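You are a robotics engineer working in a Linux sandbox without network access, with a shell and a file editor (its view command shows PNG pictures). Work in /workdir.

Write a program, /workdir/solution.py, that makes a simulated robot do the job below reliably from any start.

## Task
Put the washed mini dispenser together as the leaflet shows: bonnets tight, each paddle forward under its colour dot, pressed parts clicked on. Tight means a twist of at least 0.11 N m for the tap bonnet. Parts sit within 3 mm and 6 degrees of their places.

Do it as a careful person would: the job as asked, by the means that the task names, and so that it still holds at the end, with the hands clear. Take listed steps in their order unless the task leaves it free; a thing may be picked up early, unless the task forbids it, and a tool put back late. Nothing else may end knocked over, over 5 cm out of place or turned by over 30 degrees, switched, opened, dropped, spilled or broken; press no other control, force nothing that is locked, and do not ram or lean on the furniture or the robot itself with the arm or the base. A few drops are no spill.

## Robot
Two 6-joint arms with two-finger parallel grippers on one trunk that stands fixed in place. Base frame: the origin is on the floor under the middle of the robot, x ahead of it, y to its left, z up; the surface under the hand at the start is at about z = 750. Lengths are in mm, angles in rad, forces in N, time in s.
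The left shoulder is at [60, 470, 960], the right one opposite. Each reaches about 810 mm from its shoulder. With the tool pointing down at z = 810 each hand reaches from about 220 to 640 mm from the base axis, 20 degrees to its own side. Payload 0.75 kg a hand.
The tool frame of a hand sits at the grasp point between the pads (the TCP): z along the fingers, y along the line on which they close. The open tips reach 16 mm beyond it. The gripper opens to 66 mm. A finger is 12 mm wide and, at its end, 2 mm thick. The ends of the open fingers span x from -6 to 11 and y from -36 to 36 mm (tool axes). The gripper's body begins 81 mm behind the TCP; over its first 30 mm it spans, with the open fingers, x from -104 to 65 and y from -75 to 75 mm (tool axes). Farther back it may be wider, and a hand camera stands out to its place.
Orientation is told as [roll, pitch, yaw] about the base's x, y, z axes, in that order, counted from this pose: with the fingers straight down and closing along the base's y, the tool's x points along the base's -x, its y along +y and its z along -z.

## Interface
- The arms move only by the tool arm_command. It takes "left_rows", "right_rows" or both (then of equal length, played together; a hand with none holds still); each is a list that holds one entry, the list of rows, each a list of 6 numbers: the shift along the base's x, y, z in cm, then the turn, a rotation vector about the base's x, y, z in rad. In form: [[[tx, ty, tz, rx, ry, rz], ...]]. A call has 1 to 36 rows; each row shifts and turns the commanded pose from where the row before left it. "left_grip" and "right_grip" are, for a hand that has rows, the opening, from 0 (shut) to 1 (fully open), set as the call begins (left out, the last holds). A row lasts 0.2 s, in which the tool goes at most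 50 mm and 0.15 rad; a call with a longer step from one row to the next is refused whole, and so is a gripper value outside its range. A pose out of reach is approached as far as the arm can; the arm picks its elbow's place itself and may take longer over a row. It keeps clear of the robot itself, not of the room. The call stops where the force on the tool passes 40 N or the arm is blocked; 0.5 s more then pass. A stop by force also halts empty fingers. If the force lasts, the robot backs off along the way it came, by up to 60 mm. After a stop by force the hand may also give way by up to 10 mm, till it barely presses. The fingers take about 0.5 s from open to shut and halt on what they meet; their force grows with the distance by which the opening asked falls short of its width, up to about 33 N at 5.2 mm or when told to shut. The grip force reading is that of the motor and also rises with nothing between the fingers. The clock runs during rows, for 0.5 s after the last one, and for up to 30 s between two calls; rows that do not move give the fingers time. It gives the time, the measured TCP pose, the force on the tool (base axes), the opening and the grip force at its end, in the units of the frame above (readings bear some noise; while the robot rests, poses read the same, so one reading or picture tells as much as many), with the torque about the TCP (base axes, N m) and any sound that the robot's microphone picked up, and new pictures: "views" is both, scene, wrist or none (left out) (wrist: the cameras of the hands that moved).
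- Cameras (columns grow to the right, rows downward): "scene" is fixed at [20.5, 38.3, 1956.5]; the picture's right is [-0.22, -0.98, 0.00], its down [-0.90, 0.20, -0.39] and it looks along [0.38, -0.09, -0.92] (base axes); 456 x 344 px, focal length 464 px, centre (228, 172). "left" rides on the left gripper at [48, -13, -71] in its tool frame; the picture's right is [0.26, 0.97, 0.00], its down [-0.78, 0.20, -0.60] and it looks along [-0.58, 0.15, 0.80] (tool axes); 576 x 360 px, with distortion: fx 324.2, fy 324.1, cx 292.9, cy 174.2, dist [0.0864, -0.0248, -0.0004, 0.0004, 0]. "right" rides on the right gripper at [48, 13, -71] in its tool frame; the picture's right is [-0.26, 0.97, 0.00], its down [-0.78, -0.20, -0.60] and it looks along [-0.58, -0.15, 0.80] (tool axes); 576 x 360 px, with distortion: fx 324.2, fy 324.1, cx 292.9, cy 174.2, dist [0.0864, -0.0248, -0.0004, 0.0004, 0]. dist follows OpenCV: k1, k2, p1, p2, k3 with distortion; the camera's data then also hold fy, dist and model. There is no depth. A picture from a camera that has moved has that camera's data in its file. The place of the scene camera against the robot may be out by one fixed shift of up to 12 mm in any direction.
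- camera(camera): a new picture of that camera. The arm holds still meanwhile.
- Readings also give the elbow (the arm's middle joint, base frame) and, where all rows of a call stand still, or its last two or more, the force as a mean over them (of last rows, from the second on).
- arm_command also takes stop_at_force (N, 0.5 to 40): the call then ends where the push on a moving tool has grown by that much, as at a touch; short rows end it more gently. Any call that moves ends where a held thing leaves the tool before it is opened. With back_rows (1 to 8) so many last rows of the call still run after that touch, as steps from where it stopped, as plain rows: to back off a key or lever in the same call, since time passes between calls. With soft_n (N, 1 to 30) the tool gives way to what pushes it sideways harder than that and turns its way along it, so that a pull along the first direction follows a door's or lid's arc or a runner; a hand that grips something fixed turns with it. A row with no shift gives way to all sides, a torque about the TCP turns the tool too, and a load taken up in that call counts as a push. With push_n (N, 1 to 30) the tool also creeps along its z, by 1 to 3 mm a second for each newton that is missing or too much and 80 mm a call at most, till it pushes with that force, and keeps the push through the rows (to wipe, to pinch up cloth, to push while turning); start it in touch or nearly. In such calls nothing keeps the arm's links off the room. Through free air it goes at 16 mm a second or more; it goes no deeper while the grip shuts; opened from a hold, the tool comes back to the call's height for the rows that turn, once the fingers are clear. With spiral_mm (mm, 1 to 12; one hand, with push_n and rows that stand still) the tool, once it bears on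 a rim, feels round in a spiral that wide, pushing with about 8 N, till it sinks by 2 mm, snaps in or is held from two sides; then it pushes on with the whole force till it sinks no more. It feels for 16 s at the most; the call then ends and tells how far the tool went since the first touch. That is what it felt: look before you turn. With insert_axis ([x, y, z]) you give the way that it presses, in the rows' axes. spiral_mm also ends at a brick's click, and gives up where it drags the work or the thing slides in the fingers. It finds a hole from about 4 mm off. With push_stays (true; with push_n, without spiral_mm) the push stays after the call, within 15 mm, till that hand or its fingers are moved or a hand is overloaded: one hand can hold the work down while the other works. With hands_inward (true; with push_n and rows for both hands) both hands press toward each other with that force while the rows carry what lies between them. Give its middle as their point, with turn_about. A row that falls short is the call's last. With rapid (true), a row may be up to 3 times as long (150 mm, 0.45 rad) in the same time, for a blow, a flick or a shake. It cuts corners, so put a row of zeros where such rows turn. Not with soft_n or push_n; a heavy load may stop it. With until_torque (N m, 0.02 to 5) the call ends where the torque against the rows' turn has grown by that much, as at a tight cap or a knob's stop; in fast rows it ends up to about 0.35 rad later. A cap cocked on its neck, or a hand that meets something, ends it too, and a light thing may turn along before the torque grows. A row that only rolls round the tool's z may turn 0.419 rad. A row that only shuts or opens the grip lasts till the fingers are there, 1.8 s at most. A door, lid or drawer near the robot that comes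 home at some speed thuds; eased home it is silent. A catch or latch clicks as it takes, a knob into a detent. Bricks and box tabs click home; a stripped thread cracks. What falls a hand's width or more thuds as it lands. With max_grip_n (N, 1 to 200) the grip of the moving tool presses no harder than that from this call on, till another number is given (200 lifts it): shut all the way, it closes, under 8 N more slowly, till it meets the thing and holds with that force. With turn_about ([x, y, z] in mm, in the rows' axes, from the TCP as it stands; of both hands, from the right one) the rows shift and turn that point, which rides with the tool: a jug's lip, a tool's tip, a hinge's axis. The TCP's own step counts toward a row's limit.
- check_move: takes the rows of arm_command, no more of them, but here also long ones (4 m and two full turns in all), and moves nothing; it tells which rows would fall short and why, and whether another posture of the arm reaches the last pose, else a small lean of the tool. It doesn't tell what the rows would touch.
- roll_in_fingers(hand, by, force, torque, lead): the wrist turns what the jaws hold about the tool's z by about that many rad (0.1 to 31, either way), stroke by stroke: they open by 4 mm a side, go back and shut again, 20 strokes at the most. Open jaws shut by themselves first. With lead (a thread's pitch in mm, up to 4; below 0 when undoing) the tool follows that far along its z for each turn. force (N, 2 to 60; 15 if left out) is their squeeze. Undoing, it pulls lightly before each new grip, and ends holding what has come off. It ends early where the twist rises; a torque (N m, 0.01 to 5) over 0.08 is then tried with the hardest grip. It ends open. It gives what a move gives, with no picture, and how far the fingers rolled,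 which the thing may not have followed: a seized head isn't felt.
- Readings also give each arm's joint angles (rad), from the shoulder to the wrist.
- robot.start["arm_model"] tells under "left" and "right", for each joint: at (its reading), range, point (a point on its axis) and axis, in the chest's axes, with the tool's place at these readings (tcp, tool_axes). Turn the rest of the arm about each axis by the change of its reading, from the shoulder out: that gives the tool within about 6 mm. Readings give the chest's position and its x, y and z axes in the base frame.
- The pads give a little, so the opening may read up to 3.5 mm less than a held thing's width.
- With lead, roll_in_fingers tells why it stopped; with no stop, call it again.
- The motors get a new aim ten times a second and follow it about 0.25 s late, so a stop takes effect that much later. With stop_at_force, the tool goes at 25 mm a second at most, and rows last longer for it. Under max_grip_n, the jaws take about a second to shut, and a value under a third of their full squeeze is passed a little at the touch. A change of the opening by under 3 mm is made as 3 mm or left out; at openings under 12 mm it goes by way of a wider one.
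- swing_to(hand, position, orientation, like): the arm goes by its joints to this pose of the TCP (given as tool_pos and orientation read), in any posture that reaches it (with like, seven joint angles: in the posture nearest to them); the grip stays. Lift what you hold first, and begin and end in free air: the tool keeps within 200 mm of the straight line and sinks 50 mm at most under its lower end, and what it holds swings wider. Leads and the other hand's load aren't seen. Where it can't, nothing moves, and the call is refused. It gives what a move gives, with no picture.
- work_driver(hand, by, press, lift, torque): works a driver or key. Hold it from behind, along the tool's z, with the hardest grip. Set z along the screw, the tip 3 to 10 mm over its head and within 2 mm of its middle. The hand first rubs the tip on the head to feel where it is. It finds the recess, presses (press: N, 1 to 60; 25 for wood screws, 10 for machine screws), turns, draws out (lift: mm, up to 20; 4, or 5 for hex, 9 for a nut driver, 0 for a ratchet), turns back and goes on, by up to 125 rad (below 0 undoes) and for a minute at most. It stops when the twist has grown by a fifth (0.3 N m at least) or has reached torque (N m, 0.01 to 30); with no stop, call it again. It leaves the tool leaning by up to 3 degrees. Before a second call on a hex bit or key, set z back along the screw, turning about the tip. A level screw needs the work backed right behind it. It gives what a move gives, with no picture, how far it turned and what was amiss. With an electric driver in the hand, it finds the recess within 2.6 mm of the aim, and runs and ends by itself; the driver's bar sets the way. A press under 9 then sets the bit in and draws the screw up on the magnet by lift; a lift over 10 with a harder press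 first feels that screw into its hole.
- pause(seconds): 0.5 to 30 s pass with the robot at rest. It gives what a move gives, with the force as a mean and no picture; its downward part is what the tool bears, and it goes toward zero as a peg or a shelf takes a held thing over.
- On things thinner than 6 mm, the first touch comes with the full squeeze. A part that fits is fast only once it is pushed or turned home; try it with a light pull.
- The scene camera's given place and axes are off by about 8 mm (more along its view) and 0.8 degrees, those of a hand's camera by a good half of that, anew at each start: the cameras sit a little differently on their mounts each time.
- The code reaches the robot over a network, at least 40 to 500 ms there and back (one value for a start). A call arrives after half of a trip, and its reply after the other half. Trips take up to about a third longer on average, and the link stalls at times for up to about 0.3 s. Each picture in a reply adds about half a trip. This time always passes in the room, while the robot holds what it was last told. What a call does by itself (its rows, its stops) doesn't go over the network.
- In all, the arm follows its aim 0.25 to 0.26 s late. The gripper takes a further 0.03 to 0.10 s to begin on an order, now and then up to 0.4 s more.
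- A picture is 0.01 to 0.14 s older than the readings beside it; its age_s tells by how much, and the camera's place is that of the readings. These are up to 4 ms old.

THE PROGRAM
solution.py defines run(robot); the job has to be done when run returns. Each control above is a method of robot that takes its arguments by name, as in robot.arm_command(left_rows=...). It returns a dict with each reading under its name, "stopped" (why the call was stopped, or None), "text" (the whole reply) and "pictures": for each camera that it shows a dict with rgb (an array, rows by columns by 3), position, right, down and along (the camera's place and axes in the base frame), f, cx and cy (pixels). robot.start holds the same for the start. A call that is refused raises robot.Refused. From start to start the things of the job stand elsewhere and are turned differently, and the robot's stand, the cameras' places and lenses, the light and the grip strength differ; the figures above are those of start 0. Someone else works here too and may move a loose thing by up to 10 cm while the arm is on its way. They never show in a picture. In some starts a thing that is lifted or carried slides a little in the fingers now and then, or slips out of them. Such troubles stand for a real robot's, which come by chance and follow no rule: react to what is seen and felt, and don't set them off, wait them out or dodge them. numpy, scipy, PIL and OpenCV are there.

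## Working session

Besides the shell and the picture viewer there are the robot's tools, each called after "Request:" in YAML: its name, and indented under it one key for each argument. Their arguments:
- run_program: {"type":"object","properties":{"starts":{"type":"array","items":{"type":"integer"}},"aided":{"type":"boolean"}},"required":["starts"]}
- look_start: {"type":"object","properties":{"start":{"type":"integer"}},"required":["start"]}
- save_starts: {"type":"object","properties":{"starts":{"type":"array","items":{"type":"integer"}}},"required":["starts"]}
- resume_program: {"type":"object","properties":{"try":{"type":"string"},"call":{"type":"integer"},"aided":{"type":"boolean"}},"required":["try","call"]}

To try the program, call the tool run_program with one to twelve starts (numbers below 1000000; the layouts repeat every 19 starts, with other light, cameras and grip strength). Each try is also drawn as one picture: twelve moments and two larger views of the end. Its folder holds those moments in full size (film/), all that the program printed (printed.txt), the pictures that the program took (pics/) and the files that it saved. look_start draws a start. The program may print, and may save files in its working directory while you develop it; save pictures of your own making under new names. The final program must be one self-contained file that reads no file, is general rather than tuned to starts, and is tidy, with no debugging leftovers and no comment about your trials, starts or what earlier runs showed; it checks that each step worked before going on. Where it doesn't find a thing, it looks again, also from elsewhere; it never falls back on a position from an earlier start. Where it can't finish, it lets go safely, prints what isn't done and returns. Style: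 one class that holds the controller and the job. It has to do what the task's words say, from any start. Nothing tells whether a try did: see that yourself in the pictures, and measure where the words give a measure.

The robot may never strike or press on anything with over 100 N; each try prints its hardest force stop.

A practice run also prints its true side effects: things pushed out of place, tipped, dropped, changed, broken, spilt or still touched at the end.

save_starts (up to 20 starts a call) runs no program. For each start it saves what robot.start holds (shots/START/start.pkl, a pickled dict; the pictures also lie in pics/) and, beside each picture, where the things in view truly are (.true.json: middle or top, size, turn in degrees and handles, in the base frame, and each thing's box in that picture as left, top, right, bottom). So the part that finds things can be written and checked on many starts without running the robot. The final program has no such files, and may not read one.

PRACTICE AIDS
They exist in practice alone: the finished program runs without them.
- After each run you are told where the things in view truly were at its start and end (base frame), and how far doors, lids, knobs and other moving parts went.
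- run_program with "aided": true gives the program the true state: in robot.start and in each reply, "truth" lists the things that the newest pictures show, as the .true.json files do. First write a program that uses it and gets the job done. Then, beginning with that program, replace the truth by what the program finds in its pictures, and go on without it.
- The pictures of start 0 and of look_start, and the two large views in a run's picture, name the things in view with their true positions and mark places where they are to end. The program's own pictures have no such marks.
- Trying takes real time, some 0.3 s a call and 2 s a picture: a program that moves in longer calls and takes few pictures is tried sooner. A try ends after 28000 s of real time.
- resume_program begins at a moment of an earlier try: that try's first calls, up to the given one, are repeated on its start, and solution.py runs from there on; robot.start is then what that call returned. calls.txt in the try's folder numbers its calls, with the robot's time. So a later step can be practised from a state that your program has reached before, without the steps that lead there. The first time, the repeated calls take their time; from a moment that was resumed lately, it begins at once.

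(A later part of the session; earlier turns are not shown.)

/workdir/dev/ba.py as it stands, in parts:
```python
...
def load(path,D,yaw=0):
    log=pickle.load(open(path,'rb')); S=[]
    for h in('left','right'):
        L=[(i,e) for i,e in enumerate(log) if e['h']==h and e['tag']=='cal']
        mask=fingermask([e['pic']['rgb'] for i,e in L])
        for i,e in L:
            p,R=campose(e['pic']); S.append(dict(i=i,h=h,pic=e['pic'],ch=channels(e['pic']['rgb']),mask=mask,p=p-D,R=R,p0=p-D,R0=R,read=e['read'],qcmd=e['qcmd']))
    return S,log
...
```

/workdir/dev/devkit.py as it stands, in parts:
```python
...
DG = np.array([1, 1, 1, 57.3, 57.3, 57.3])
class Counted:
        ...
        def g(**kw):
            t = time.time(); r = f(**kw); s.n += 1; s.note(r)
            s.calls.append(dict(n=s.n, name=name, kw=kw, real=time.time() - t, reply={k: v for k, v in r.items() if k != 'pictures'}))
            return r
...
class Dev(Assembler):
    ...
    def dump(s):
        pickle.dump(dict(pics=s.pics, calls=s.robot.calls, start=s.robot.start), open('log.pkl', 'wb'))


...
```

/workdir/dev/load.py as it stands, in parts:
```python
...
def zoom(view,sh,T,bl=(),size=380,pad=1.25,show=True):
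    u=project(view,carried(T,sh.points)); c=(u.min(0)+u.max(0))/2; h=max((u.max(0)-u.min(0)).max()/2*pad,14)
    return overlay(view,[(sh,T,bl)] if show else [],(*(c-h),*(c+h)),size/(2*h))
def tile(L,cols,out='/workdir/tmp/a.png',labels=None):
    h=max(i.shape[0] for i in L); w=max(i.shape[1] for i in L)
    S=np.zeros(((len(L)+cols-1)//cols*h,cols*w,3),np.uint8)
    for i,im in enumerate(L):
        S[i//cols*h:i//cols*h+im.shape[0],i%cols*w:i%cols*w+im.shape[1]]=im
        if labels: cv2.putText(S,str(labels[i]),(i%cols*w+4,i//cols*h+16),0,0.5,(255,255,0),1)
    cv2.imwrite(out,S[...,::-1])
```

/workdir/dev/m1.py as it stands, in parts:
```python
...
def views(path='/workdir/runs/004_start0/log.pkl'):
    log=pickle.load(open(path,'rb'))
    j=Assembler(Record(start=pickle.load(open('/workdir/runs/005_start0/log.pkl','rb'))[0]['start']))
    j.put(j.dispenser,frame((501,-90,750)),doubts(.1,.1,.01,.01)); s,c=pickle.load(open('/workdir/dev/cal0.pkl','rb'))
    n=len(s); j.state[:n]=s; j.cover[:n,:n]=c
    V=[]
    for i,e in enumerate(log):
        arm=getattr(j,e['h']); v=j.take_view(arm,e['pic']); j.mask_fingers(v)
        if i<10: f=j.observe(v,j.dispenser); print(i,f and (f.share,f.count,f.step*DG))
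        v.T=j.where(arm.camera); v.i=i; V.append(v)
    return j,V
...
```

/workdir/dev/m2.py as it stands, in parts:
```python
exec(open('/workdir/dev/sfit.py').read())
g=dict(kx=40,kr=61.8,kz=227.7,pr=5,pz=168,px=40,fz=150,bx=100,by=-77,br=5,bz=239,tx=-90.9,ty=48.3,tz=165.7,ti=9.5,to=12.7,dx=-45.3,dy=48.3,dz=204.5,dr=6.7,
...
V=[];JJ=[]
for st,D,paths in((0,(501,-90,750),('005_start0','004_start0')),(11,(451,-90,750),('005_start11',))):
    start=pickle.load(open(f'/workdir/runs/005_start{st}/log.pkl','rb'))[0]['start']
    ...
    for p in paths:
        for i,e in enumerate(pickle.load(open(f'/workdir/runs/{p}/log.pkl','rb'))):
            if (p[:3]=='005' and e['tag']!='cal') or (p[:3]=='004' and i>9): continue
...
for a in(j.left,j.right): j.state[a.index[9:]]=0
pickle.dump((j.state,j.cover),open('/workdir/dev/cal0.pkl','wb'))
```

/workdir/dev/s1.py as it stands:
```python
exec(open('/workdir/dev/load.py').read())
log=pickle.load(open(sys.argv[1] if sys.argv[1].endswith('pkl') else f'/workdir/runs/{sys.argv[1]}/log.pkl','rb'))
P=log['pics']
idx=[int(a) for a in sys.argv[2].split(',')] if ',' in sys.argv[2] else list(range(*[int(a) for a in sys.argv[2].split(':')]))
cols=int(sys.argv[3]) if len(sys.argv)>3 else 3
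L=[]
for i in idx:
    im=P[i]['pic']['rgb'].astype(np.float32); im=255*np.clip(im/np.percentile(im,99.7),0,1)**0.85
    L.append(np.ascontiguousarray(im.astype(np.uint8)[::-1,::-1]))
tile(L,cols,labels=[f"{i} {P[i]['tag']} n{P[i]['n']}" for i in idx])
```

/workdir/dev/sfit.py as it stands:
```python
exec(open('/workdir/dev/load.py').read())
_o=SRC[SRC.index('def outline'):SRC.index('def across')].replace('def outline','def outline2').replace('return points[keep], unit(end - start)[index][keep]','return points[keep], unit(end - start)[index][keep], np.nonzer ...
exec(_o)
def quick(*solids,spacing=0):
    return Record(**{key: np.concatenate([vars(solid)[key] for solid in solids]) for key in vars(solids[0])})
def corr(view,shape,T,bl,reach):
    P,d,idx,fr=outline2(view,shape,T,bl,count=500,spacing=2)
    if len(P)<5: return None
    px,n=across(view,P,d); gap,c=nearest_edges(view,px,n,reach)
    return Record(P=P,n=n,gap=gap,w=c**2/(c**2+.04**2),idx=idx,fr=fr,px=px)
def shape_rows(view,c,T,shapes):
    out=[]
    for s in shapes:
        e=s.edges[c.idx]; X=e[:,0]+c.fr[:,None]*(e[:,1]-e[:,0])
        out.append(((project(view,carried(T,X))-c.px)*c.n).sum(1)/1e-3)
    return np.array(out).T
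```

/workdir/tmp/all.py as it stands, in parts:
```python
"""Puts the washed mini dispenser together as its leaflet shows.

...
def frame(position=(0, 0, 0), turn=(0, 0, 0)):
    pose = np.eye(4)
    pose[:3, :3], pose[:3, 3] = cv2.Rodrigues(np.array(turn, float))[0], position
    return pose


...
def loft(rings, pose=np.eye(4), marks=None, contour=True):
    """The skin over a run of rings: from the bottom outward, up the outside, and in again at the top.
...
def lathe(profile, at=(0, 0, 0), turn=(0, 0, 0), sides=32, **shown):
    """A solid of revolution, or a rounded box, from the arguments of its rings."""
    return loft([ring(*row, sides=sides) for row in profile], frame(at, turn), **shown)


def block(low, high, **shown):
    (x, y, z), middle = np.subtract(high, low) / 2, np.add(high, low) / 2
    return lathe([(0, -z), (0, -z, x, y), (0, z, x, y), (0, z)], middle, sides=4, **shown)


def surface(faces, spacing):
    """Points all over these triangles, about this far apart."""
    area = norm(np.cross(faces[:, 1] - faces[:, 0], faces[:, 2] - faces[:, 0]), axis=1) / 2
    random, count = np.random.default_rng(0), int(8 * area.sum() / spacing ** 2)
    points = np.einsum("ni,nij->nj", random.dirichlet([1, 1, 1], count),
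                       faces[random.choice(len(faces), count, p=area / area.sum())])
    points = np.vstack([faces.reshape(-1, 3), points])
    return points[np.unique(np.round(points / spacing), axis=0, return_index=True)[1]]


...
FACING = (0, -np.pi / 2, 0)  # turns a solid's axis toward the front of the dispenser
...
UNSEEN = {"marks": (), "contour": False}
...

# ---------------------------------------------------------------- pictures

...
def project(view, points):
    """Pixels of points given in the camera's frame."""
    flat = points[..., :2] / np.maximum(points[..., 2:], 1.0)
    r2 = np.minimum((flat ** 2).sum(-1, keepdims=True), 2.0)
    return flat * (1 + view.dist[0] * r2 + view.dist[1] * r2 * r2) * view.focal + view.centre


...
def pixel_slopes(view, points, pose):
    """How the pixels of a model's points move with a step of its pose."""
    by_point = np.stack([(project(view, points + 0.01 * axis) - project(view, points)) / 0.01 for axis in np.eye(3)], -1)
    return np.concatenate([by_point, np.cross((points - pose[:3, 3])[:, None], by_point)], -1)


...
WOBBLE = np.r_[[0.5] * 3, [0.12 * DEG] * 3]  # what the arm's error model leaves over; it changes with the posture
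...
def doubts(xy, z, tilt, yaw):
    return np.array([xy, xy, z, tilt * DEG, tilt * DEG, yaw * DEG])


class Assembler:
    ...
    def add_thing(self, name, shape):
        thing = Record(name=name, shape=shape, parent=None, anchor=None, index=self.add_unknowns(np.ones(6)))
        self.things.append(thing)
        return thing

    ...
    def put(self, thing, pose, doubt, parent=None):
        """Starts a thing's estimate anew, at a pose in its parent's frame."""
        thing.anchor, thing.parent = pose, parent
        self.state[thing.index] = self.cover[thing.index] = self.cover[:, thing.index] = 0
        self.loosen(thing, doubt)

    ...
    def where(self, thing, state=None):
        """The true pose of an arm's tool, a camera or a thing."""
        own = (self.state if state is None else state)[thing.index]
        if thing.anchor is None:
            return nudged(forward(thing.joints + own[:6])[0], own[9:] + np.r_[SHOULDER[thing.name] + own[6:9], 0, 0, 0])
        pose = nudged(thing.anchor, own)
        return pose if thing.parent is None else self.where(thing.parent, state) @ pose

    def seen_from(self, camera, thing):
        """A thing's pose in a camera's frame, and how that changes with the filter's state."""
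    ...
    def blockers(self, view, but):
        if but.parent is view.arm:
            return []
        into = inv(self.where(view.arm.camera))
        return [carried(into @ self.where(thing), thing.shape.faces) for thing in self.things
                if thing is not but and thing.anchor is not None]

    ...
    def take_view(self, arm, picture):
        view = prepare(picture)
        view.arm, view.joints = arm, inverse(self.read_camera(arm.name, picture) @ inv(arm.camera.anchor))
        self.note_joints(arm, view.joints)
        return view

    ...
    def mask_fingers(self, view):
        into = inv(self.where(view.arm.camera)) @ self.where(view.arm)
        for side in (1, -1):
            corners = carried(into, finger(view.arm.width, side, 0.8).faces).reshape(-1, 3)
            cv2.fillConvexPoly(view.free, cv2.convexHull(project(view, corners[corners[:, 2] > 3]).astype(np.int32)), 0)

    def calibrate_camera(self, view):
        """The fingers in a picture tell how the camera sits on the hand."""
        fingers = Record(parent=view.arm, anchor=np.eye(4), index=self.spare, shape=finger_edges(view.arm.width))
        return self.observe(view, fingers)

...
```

View /workdir/tmp/a.png

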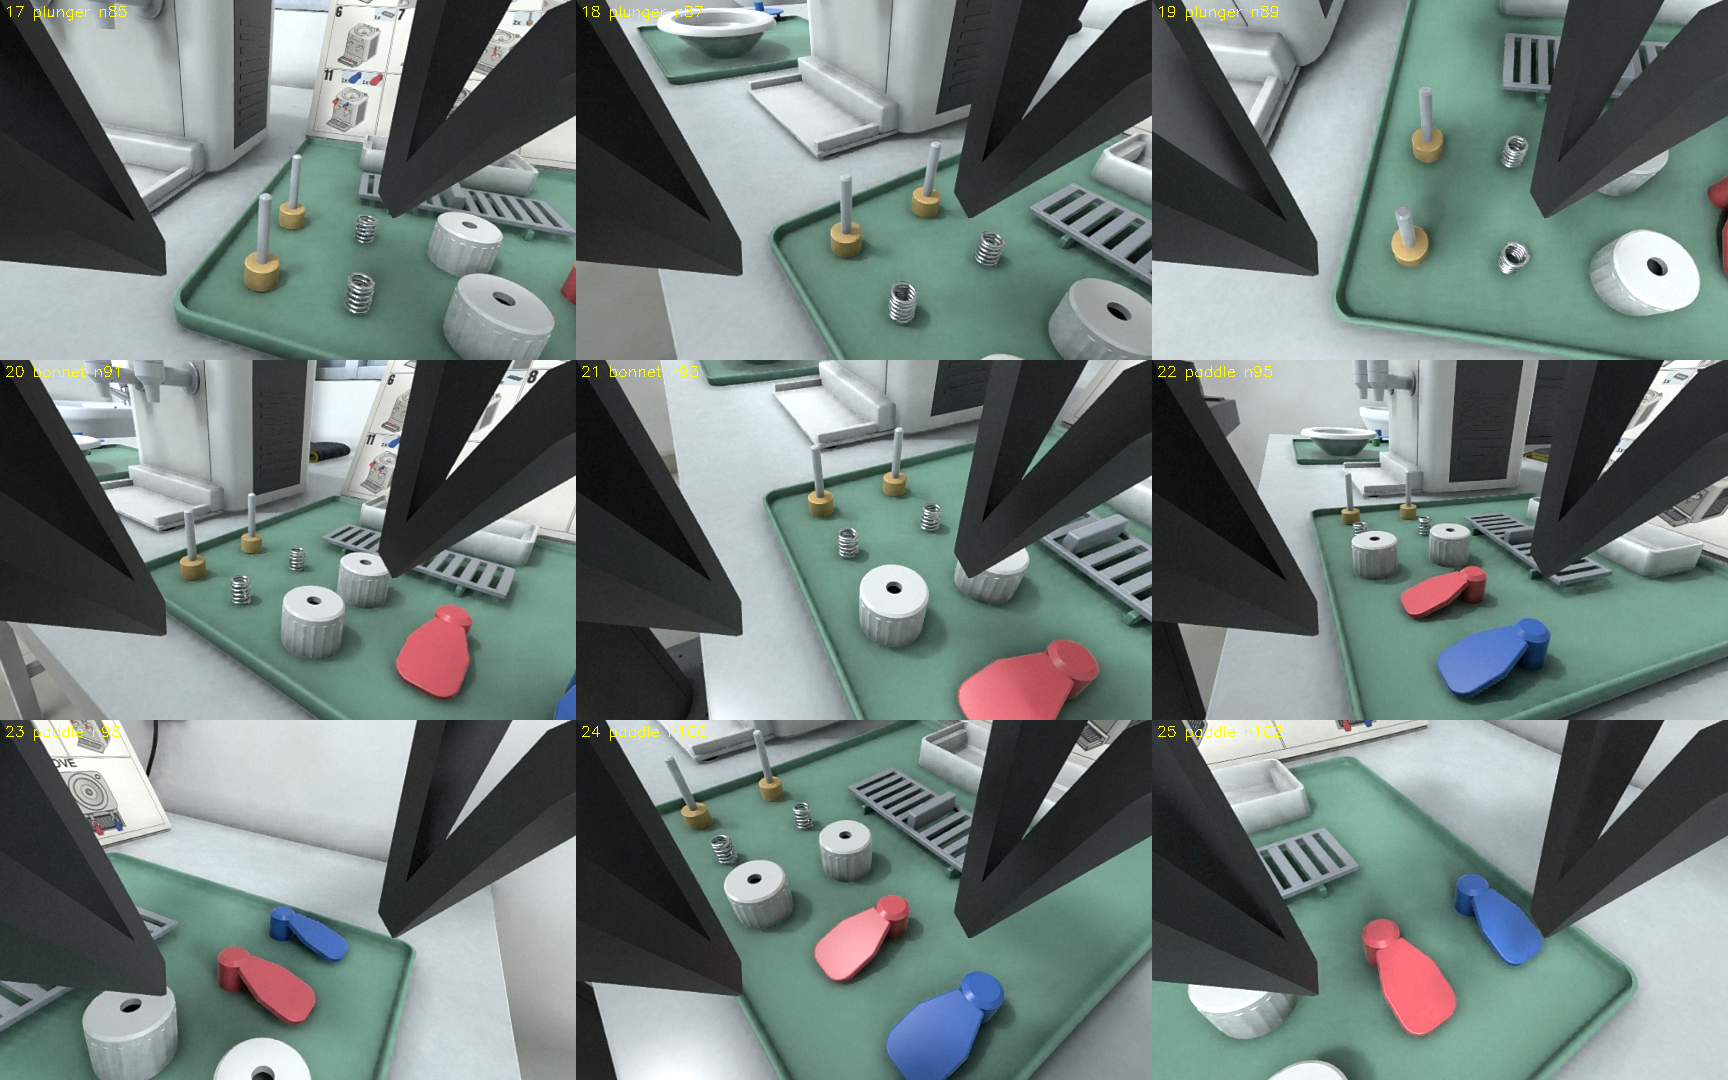

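```bash
cd /workdir; python3 dev/s1.py 008_start0 26,27,28,29,30,31,32,33,14,15,16,9 3; cp tmp/a.png tmp/b.png;  python3 dev/s1.py 008_start0 38,39,40,41,42,43,44,45,46,47,48,11 3
```

```text
(no output)
```

View /workdir/tmp/b.png

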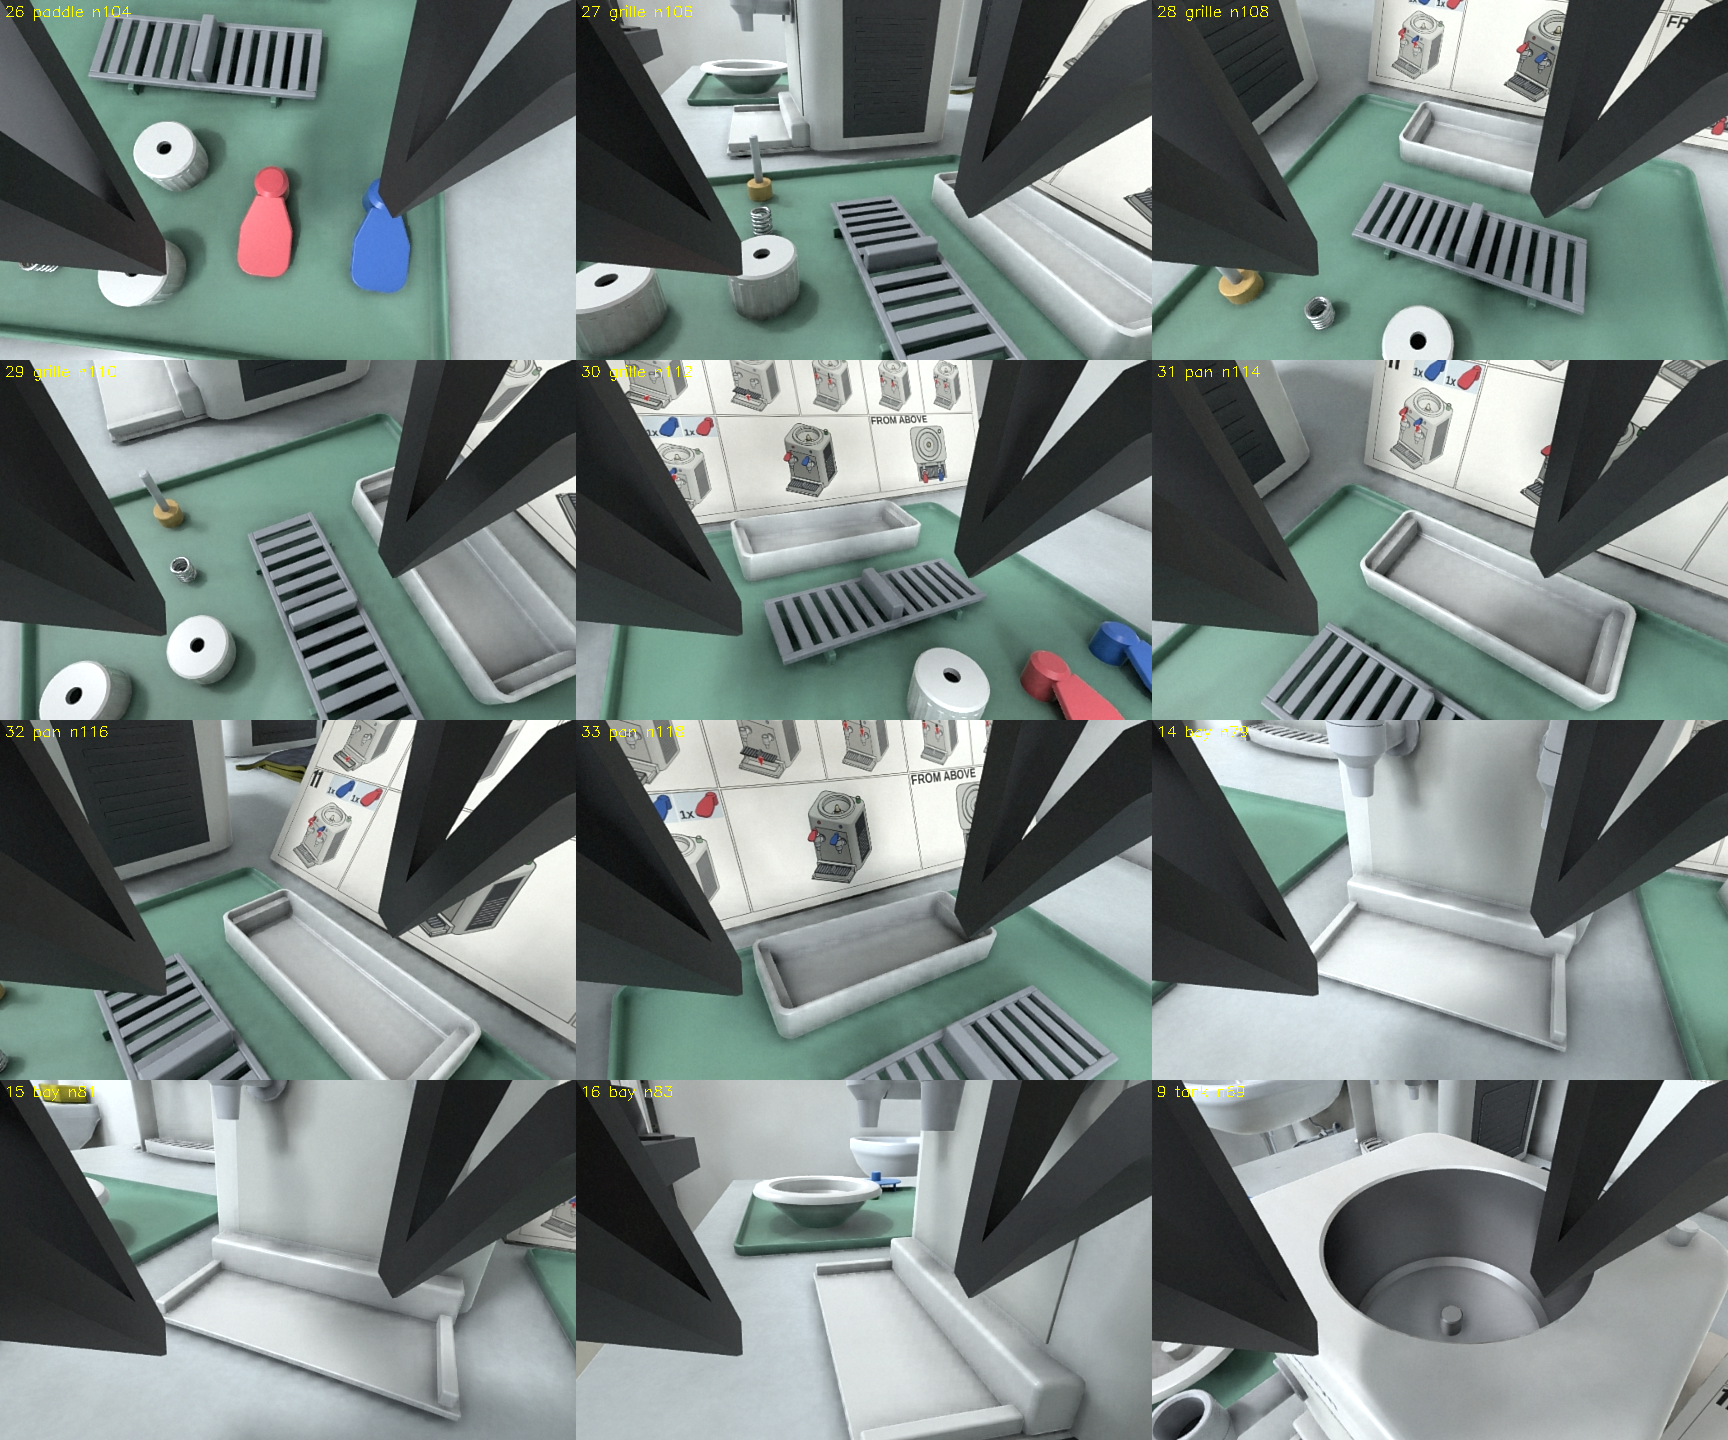

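View /workdir/tmp/a.png

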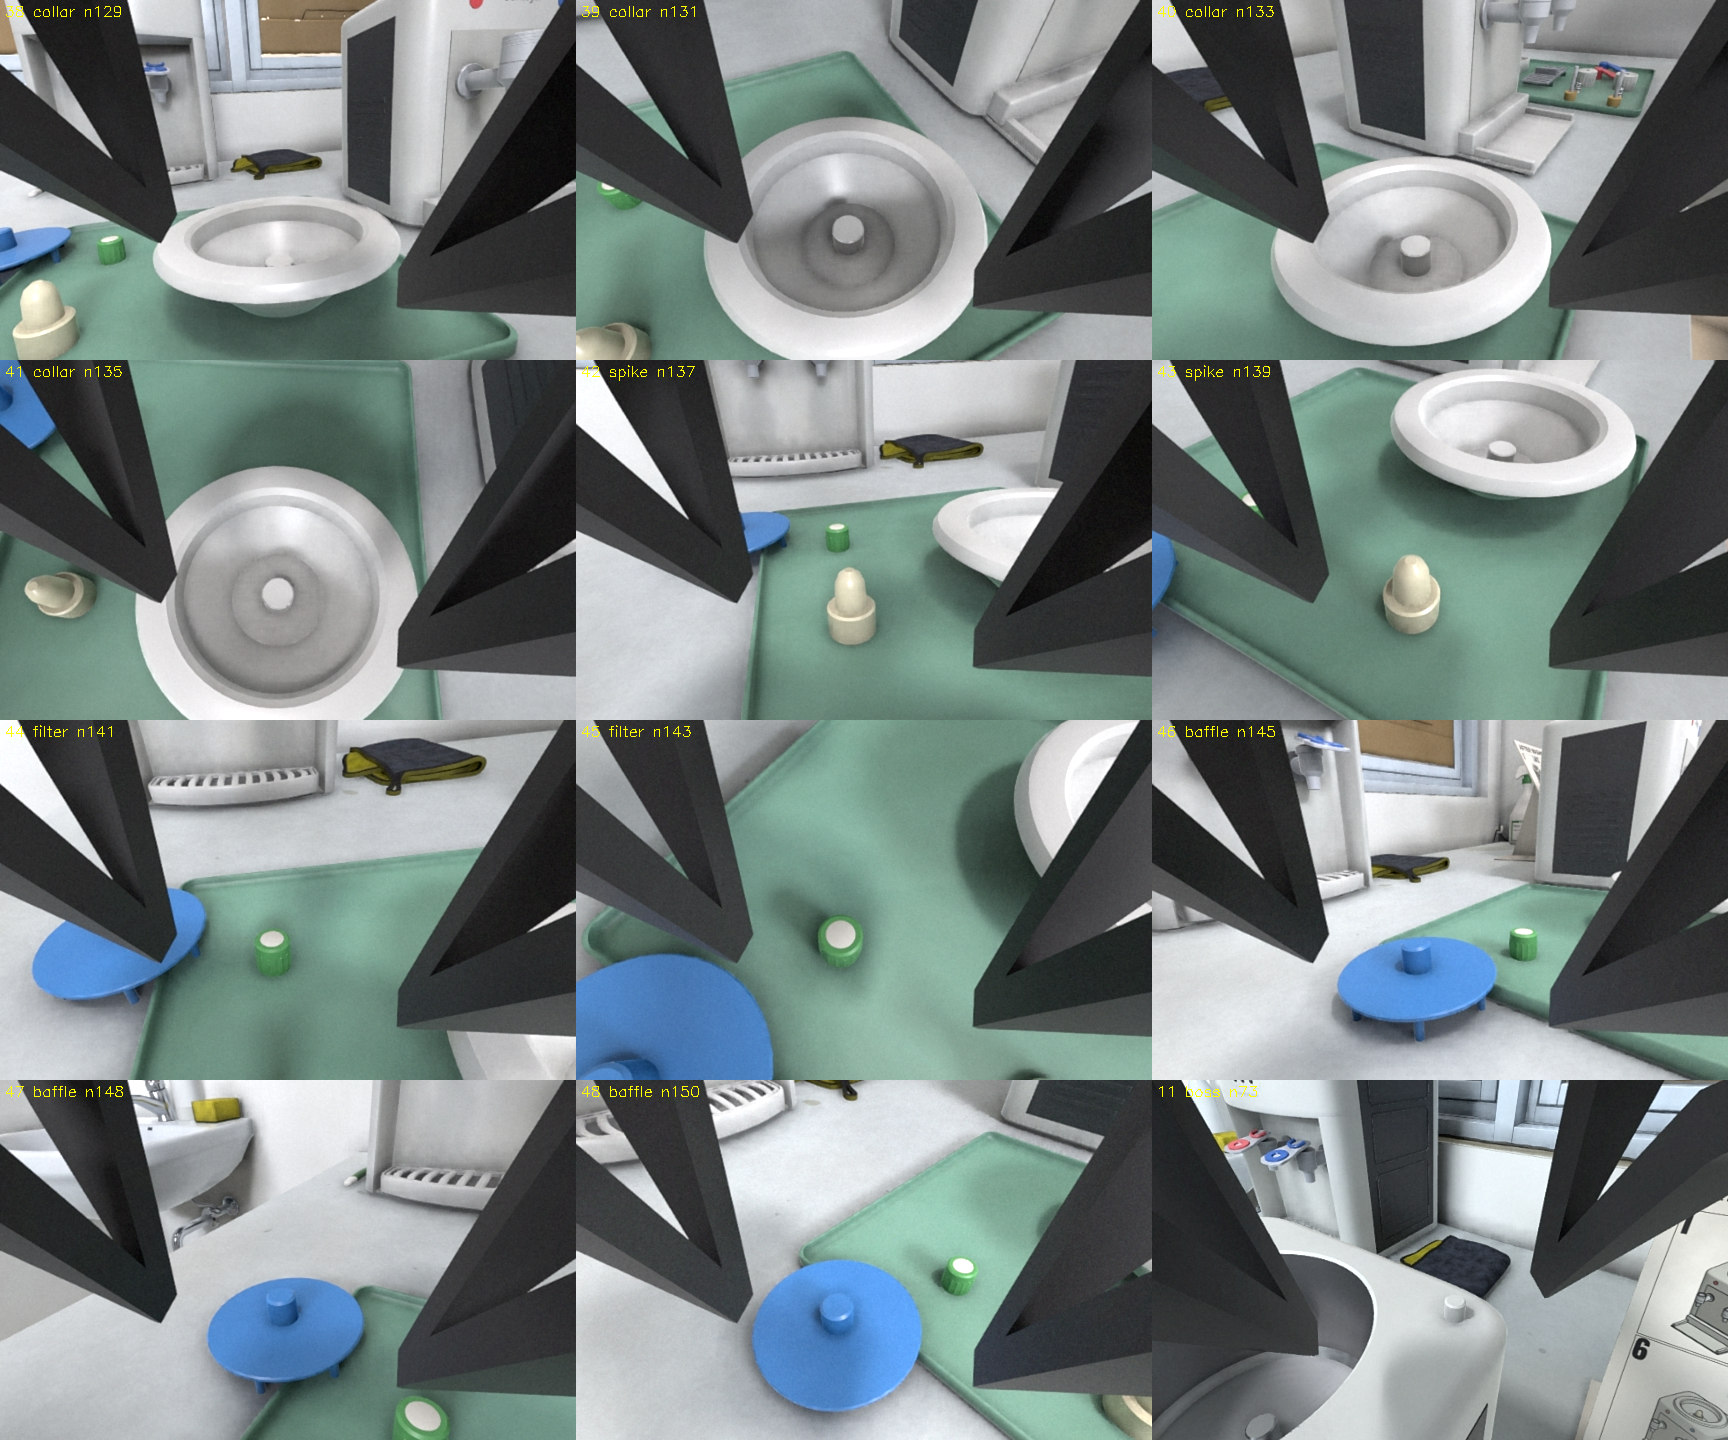

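```bash
cd /workdir; cat > dev/m5.py <<'E'
exec(open('/workdir/dev/sfit.py').read())
def line(a,b,n): return Record(faces=np.zeros((0,3,3)),edges=np.array([[a,b,n,n]],float),sharp=np.ones(1,bool))
G={}
G['dispenser']=dict(kx=40,kr=61.7,kz=226.5,pr=6.1,pz=162.5,px=40,bx=99.3,by=-75.7,br=4.5,bz=236.6,tx=-89.5,ty=48.1,tz=165.1,ti=9.58,to=13.1,dx=-44.1,dy=48.1,dz=203.5,dr=6.9,
   ry=76.9,rz=12.9,ro=83,panely=66,panelz=184,panelx=-44.5,fx=-125.5,fzz=3,bkx=-60,bkz=28)
def dispenser(g):
    S=[lathe([(0, 0), (24, 0, 61, 76), (24, 220, 61, 76), (17, g.kz, 61, 76), (g.kr, g.kz), (g.kr, 158), (54, 150),(0,150)], (g.kx,0, 0), sides=64, marks=(4,), contour=False),
       lathe([(0,150),(g.pr,150),(g.pr,g.pz),(0,g.pz)],(g.px,0,0),marks=(2,)),
       lathe([(0, 228), (g.br, 228), (g.br, g.bz), (0, g.bz)], (g.bx,g.by, 0), marks=(2,)),
       block((-124, -82, 0), (-45, 82, 2), **UNSEEN), block((-59, -85, 0), (-44, 85, 27), **UNSEEN)]
    for s in(1,-1):
        S+=[lathe([(0, 113), (4.5, 113), (6, 127), (g.to, 133),(g.to,134),(0,134)], (g.tx, s*g.ty, 0),**UNSEEN),
            lathe([(0,134), (g.to, 134), (g.to, g.tz), (g.ti, g.tz), (g.ti, 135), (0, 135)], (g.tx, s*g.ty, 0),marks=(3,)),
            lathe([(0, 0), (15, 0), (15, 3), (8, 3), (8, 36), (0, 36)], (-45, s*g.ty, 139), FACING, **UNSEEN),
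            lathe([(0, -.3), (g.dr, -.3), (g.dr, 0), (0, 0)], (g.dx,s*g.dy,g.dz), FACING, marks=(2,), contour=False),
            block((-122, s * 79.7 - 2, 0), (-60, s * 79.7 + 2, 12), **UNSEEN),
            line((-120,s*g.ry,g.rz),(-64,s*g.ry,g.rz),(0,-s,0)),line((g.panelx,s*g.panely,40),(g.panelx,s*g.panely,180),(-1,0,0))]
    S+=[line((g.panelx,-62,g.panelz),(g.panelx,62,g.panelz),(-1,0,0)),line((g.fx,-70,g.fzz),(g.fx,70,g.fzz),(0,0,1))]
    return S
G['plunger']=dict(r=9,h=11,sr=3,t=51)
def plunger(g): return [lathe([(0,0),(g.r-.8,0),(g.r,.8),(g.r,g.h-.8),(g.r-.8,g.h),(g.sr,g.h),(g.sr,g.t-.7),(g.sr-.7,g.t),(0,g.t)],marks=(5,))]
G['spring']=dict(r=6.5,h=17)
def spring(g): return [lathe([(g.r-1.4,1),(g.r-1.4,0),(g.r,0),(g.r,g.h),(g.r-1.4,g.h),(g.r-1.4,1)],marks=())]
G['bonnet']=dict(r=16.3,h=25,tr=15,hr=3.7)
def bonnet(g): return [lathe([(0,0),(g.r,0),(g.r,g.h-1.5),(g.tr,g.h),(g.hr,g.h),(g.hr,20),(0,20)],marks=(3,4))]
G['collar']=dict(br=30,cr=60,cz=25,fz=38,R=78,Rz=42,tr=71,tz=47,ir=56,i2=55,i2z=36,fr=28,flz=4,pr=9,pz=20)
def collar(g): return [lathe([(0,0),(g.br,0),(g.cr,g.cz),(g.cr,g.fz),(g.R,g.fz),(g.R,g.Rz),(g.tr,g.tz),(g.ir,g.tz),(g.i2,g.i2z),(g.fr,g.flz),(g.pr,g.flz),(g.pr,g.pz),(0,g.pz)],sides=48,marks=(6,7,8,9,11))]
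G['spike']=dict(r=13.3,h=15,nr=9,n1=26,r2=7.5,n2=32,r3=4,n3=37,t=38.5)
def spike(g): return [lathe([(0,0),(g.r,0),(g.r,g.h),(g.nr,g.h),(g.nr,26),(g.r2,32),(g.r3,37),(0,g.t)],marks=(2,3))]
G['filter']=dict(r=10,h=17.5,tr=7,t=19)
def filter_(g): return [lathe([(0,0),(g.r,0),(g.r,g.h),(g.r-1.5,g.t),(g.tr,g.t),(0,g.t)],marks=(4,))]
G['baffle']=dict(r=48,z0=12,z1=15,kr=9.5,kz=31)
def baffle(g): return [lathe([(0,g.z0),(g.r,g.z0),(g.r,g.z1),(g.kr,g.z1),(g.kr,g.kz-1),(g.kr-1,g.kz),(0,g.kz)],sides=48,marks=(3,5))]
G['pan']=dict(x=29,y=75,h=23,c=7,w=2.5,lx=66,lz=15)
def pan(g):
    a,b=g.x-g.c,g.y-g.c
    return [lathe([(0,0),(g.c-1,0,a,b),(g.c,1,a,b),(g.c,g.h,a,b),(g.c-g.w,g.h,a,b),(g.c-g.w,3,a,b),(0,3)],sides=16,marks=(4,))]
G['grille']=dict(x=24.5,y=70.5,t=3,rx=20,ry=3.5,rz=13)
def grille(g): return [block((-g.x,-g.y,0),(g.x,g.y,g.t),marks=()),block((-g.rx,-g.ry,g.t),(g.rx,g.ry,g.rz),marks=(2,))]
G['paddle']=dict(r=8,h=19,x0=7,w0=5,x1=34,w1=14,x2=46,w2=12.5,x3=49,w3=8,za=17,zb=4,th=2.5)
def paddle(g):
    pts=np.array([(-g.x0,g.w0),(-g.x1,g.w1),(-g.x2,g.w2),(-g.x3,g.w3)]); pts=np.r_[pts,pts[::-1]*[1,-1]]
    top=np.c_[pts,g.za+(g.zb-g.za)*(-pts[:,0]-7)/42]; low=top-[0,0,g.th]
    return [lathe([(0,0),(g.r,0),(g.r,g.h-1.2),(g.r-1.2,g.h),(0,g.h)],marks=()),loft(np.array([np.tile(low.mean(0),(8,1)),low,top,np.tile(top.mean(0),(8,1))]),marks=())]
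B=dict(dispenser=dispenser,plunger=plunger,spring=spring,bonnet=bonnet,collar=collar,spike=spike,filter=filter_,baffle=baffle,pan=pan,grille=grille,paddle=paddle)
FIX={'spike':('n1','n2','n3'),'pan':('lx','lz')}
if os.path.exists('/workdir/dev/g5.pkl') and 'fresh' not in sys.argv:
    for k,v in pickle.load(open('/workdir/dev/g5.pkl','rb')).items(): G[k].update({a:b for a,b in v.items() if a in G[k]})
build=lambda k,**c: quick(*B[k](Record(**{**G[k],**c})))
start=pickle.load(open(f'/workdir/runs/005_start0/log.pkl','rb'))[0]['start']
j=Assembler(Record(start=start)); j.put(j.dispenser,frame((501,-90,750)),doubts(.2,.01,.01,.1)); j.dispenser.kind='dispenser'
for k,p in (('plunger',(343,-273,754)),('plunger',(405,-273,754)),('spring',(343,-323,754)),('spring',(405,-323,754)),('bonnet',(343,-379,754)),('bonnet',(405,-379,754)),('collar',(400,160,754)),('spike',(395,295,754)),('filter',(505,285,754)),('pan',(563,-385,754)),('grille',(477,-385,762)),('paddle',(395.5,-437,754)),('paddle',(395.5,-497,754)),('baffle',(534,372,753))):
    t=j.add_thing(k,build(k)); t.kind=k
    j.put(t,frame(p),doubts(1,1.5,3,.01) if k=='baffle' else np.r_[1,.3,.05,.001,.001,.005] if k=='paddle' else doubts(.3,.05,.01,.2))
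for arm in(j.right,j.left): j.calibrate_camera(j.take_view(arm,start['pictures'][arm.name]))
x0,P0=j.state.copy(),j.cover.copy()
V=[]
for p in ('005_start0','004_start0','008_start0'):
    log=pickle.load(open(f'/workdir/runs/{p}/log.pkl','rb')); log=log['pics'][2:49] if isinstance(log,dict) else log
    for i,e in enumerate(log):
        if (p[:3]=='005' and e['tag']!='cal'): continue
        arm=getattr(j,e['h']); v=j.take_view(arm,e['pic']); j.mask_fingers(v); v.q=arm.joints; v.wob=np.zeros(6); v.tag=(p[:3],i+2*(p[:3]=='008')); v.changes=None; v.rgb=v.rgb.astype(np.uint8); V.append(v)
if os.path.exists('/workdir/dev/s5.pkl') and 'fresh' not in sys.argv:
    j.state,w=pickle.load(open('/workdir/dev/s5.pkl','rb'))
    for v,a in zip(V,w): v.wob=a
else:
    s,c=pickle.load(open('/workdir/dev/cal0.pkl','rb')); j.state[:42]=s[:42]; j.state[[8,29]]+=2
names=[(k,n) for k in G for n in G[k] if n not in FIX.get(k,())]; n0=len(j.state); N=n0+len(names)
def use(v): v.arm.joints=v.q; j.state[v.arm.index[9:]]=v.wob
def visible(v,t):
    T=inv(j.where(v.arm.camera))@j.where(t); c=T[:3,3]+T[:3,2]*(100 if t.kind=='dispenser' else 10)
    u=project(v,c); m=300 if t.kind=='dispenser' else 30
    return c[2]>30 and norm(c)<(480 if t.kind=='dispenser' else 330) and -m<u[0]<576+m and -m<u[1]<360+m
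for reach in [float(a) for a in sys.argv[1].split(',') if a!='0']:
    shs={k:[build(k,**{n:G[k][n]+1e-3}) for kk,n in names if kk==k] for k in G}
    for t in j.things: t.shape=build(t.kind)
    H=np.zeros((N,N)); b=np.zeros(N); H[n0:,n0:]+=np.eye(len(names))*.3; keep=[]; rr=[]
    for a in(j.left,j.right): j.state[a.index[9:]]=0
    I=inv(P0); H[:n0,:n0]+=I; b[:n0]+=I@(x0-j.state)
    for v in V:
        use(v); As=[];ws=[];gs=[]
        for t in j.things:
            if not visible(v,t): continue
            T,J=j.seen_from(v.arm.camera,t); c=corr(v,t.shape,T,j.blockers(v,t),reach)
            if c is None: continue
            A=np.zeros((len(c.P),N)); A[:,:n0]=np.einsum("ni,nij->nj",c.n,pixel_slopes(v,c.P,T))@J
            A[:,[n0+i for i,(k,n) in enumerate(names) if k==t.kind]]=shape_rows(v,c,T,shs[t.kind])
            As.append(A); ws.append(c.w/(1+(c.gap/(.3*reach))**2)*min(.6,60/len(A))/.4**2*(.3 if t.kind=='spring' else 1)); gs.append(c.gap)
        if not As: keep.append(None); continue
        A,w,gap=np.vstack(As),np.concatenate(ws),np.concatenate(gs); rr.append(np.abs(gap))
        Bm=A[:,v.arm.index[9:]].copy(); A[:,v.arm.index[9:]]=0
        iB=inv(Bm.T@(w[:,None]*Bm)+np.diag(WOBBLE**-2)); bB=Bm.T@(w*gap)-v.wob/WOBBLE**2; HAB=A.T@(w[:,None]*Bm)
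        H+=A.T@(w[:,None]*A)-HAB@iB@HAB.T; b+=A.T@(w*gap)-HAB@iB@bB; keep.append((iB,bB,HAB))
    d=np.linalg.solve(H,b); j.state+=d[:n0]
    for (k,n),x in zip(names,d[n0:]): G[k][n]+=x
    for v,k in zip(V,keep):
        if k: v.wob=v.wob+k[0]@(k[1]-k[2].T@d)
    print(reach,np.median(np.concatenate(rr)).round(2),np.std([v.wob for v in V],0)*DG,flush=True)
    sd=dict(zip(names,np.sqrt(np.diag(inv(H)))[n0:]))
    pickle.dump(G,open('/workdir/dev/g5.pkl','wb')); pickle.dump((j.state,[v.wob for v in V]),open('/workdir/dev/s5.pkl','wb'))
if sys.argv[1]!='0':
  for k in G: print(k,' '.join(f"{n}={G[k][n]:.2f}({sd.get((k,n),0):.1f})" for n in G[k]))
  for arm in(j.right,j.left): print(j.state[arm.index[:6]]*57.3,j.state[arm.index[6:9]],j.state[arm.camera.index]*DG)
  for t in j.things: print(t.name,j.state[t.index]*DG)
W={v.tag:v for v in V}
for t in j.things: t.shape=build(t.kind); t.shape.points=t.shape.faces.reshape(-1,3)
def show(items,cols=5,size=340,out='/workdir/tmp/a.png'):
    L=[]
    for ti,i in items:
        v=W[('008',i)]; use(v); t=j.things[ti]; v.rgb=v.rgb.astype(np.float32)
        L.append(zoom(v,t.shape,inv(j.where(v.arm.camera))@j.where(t),j.blockers(v,t),size=size,pad=1.15))
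    tile(L,cols,out,labels=[f'{j.things[a].name} {b}' for a,b in items])
show([(1,17),(1,19),(3,17),(3,18),(5,20),(5,21),(12,20),(12,22),(12,24),(12,26),(8,42),(8,43),(9,44),(9,45),(13,22)])
show([(7,38),(7,39),(7,40),(14,46),(14,47),(14,48),(10,31),(10,32),(10,30),(11,27),(11,28),(11,30)],4,440,'/workdir/tmp/b.png')
E
time python3 dev/m5.py 6,5,4,4,3,3,2,2,1.5 fresh
```

```text
6.0 1.5 [0.53 0.46 0.46 0.1  0.16 0.1 ]
5.0 0.61 [0.52 0.52 0.54 0.12 0.16 0.11]
4.0 0.44 [0.48 0.48 0.56 0.12 0.12 0.09]
4.0 0.37 [0.47 0.48 0.6  0.12 0.11 0.09]
3.0 0.31 [0.49 0.46 0.63 0.13 0.11 0.08]
3.0 0.27 [0.5  0.46 0.65 0.13 0.11 0.08]
2.0 0.26 [0.5  0.45 0.64 0.13 0.1  0.08]
2.0 0.25 [0.49 0.43 0.63 0.12 0.1  0.07]
1.5 0.24 [0.48 0.42 0.61 0.12 0.09 0.07]
dispenser kx=39.54(0.3) kr=61.82(0.0) kz=226.29(0.1) pr=6.20(0.1) pz=161.75(0.2) px=39.66(0.3) bx=99.51(0.3) by=-75.93(0.1) br=4.49(0.1) bz=236.09(0.1) tx=-90.83(0.2) ty=48.30(0.0) tz=165.07(0.0) ti=9.62(0.0) to=13.12(0.0) dx=-44.92(0.3) dy=48.28(0.0) dz=203.53(0.1) dr=6.97(0.0) ry=76.57(0.1) rz=13.45(0.1) ro=83.00(1.8) panely=70.48(0.1) panelz=180.13(0.1) panelx=-44.57(0.3) fx=-126.00(0.2) fzz=2.67(0.1) bkx=-60.00(1.8) bkz=28.00(1.8)
plunger r=8.86(0.0) h=13.02(0.0) sr=3.00(0.0) t=50.55(0.1)
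spring r=5.71(0.0) h=14.92(0.1)
bonnet r=16.56(0.0) h=24.22(0.0) tr=16.42(0.0) hr=3.69(0.0)
collar br=25.57(0.9) cr=56.78(1.8) cz=28.77(1.8) fz=38.89(0.1) R=77.62(0.1) Rz=40.68(0.2) tr=74.71(0.1) tz=46.03(0.1) ir=55.34(0.1) i2=54.34(0.1) i2z=32.96(0.3) fr=30.66(0.1) flz=3.59(0.3) pr=9.78(0.1) pz=20.42(0.2)
spike r=13.50(0.0) h=15.24(0.1) nr=8.46(0.0) n1=26.00(0.0) r2=7.55(0.0) n2=32.00(0.0) r3=4.64(0.1) n3=37.00(0.0) t=38.50(1.8)
filter r=9.99(0.0) h=18.12(0.1) tr=6.49(0.0) t=19.44(0.1)
baffle r=47.30(0.1) z0=13.80(0.9) z1=16.33(0.9) kr=8.91(0.0) kz=31.26(0.9)
pan x=28.69(0.0) y=74.90(0.1) h=21.84(0.1) c=7.06(0.2) w=2.55(0.0) lx=66.00(0.0) lz=15.00(0.0)
grille x=24.28(0.0) y=69.96(0.0) t=2.87(0.0) rx=20.24(0.1) ry=3.72(0.0) rz=12.67(0.1)
paddle r=8.88(0.0) h=18.48(0.1) x0=8.06(1.8) w0=7.31(1.8) x1=27.13(1.8) w1=14.26(1.8) x2=43.56(1.8) w2=13.31(1.8) x3=47.72(1.8) w3=7.59(1.8) za=17.40(1.8) zb=2.51(1.8) th=-0.10(1.8)
[ 0.95  0.02 -0.08 -2.72 -1.26 -2.11] [-4.24  2.03 -3.13] [ 1.66 -0.52  2.48  0.04 -0.41  0.34]
[ 0.15 -0.2   0.17 -0.89  1.26 -0.73] [ 6.02  1.   -2.87] [-6.61  1.87  1.88  0.4  -0.3  -0.45]
dispenser [ 0.01 -0.16  0.02 -0.02  0.05  0.04]
plunger [ 0.18 -0.51  0.04 -0.    0.   -0.01]
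plunger [ 0.04 -0.42 -0.06 -0.   -0.    0.01]
spring [ 0.24 -0.7   0.04 -0.   -0.    0.  ]
spring [ 0.29 -0.34  0.03  0.   -0.   -0.  ]
bonnet [ 0.24 -0.13 -0.   -0.   -0.   -0.  ]
bonnet [-0.06 -0.12 -0.09 -0.   -0.01  0.03]
collar [-0.    1.12  0.    0.   -0.01  0.01]
spike [ 0.23  0.49 -0.07 -0.   -0.   -0.01]
filter [-0.19  0.36 -0.03  0.   -0.   -0.  ]
pan [-0.38 -0.03  0.14  0.   -0.    0.02]
grille [-0.46  0.06 -0.25 -0.01 -0.    0.07]
paddle [-0.62  0.16 -0.15 -0.02 -0.   -0.  ]
paddle [-0.67  0.51 -0.05 -0.02  0.01 -0.01]
baffle [-0.31 -1.17  0.1  -3.22 -0.73  0.  ]
real	1m1.624s
user	0m59.987s
sys	0m0.873s
```

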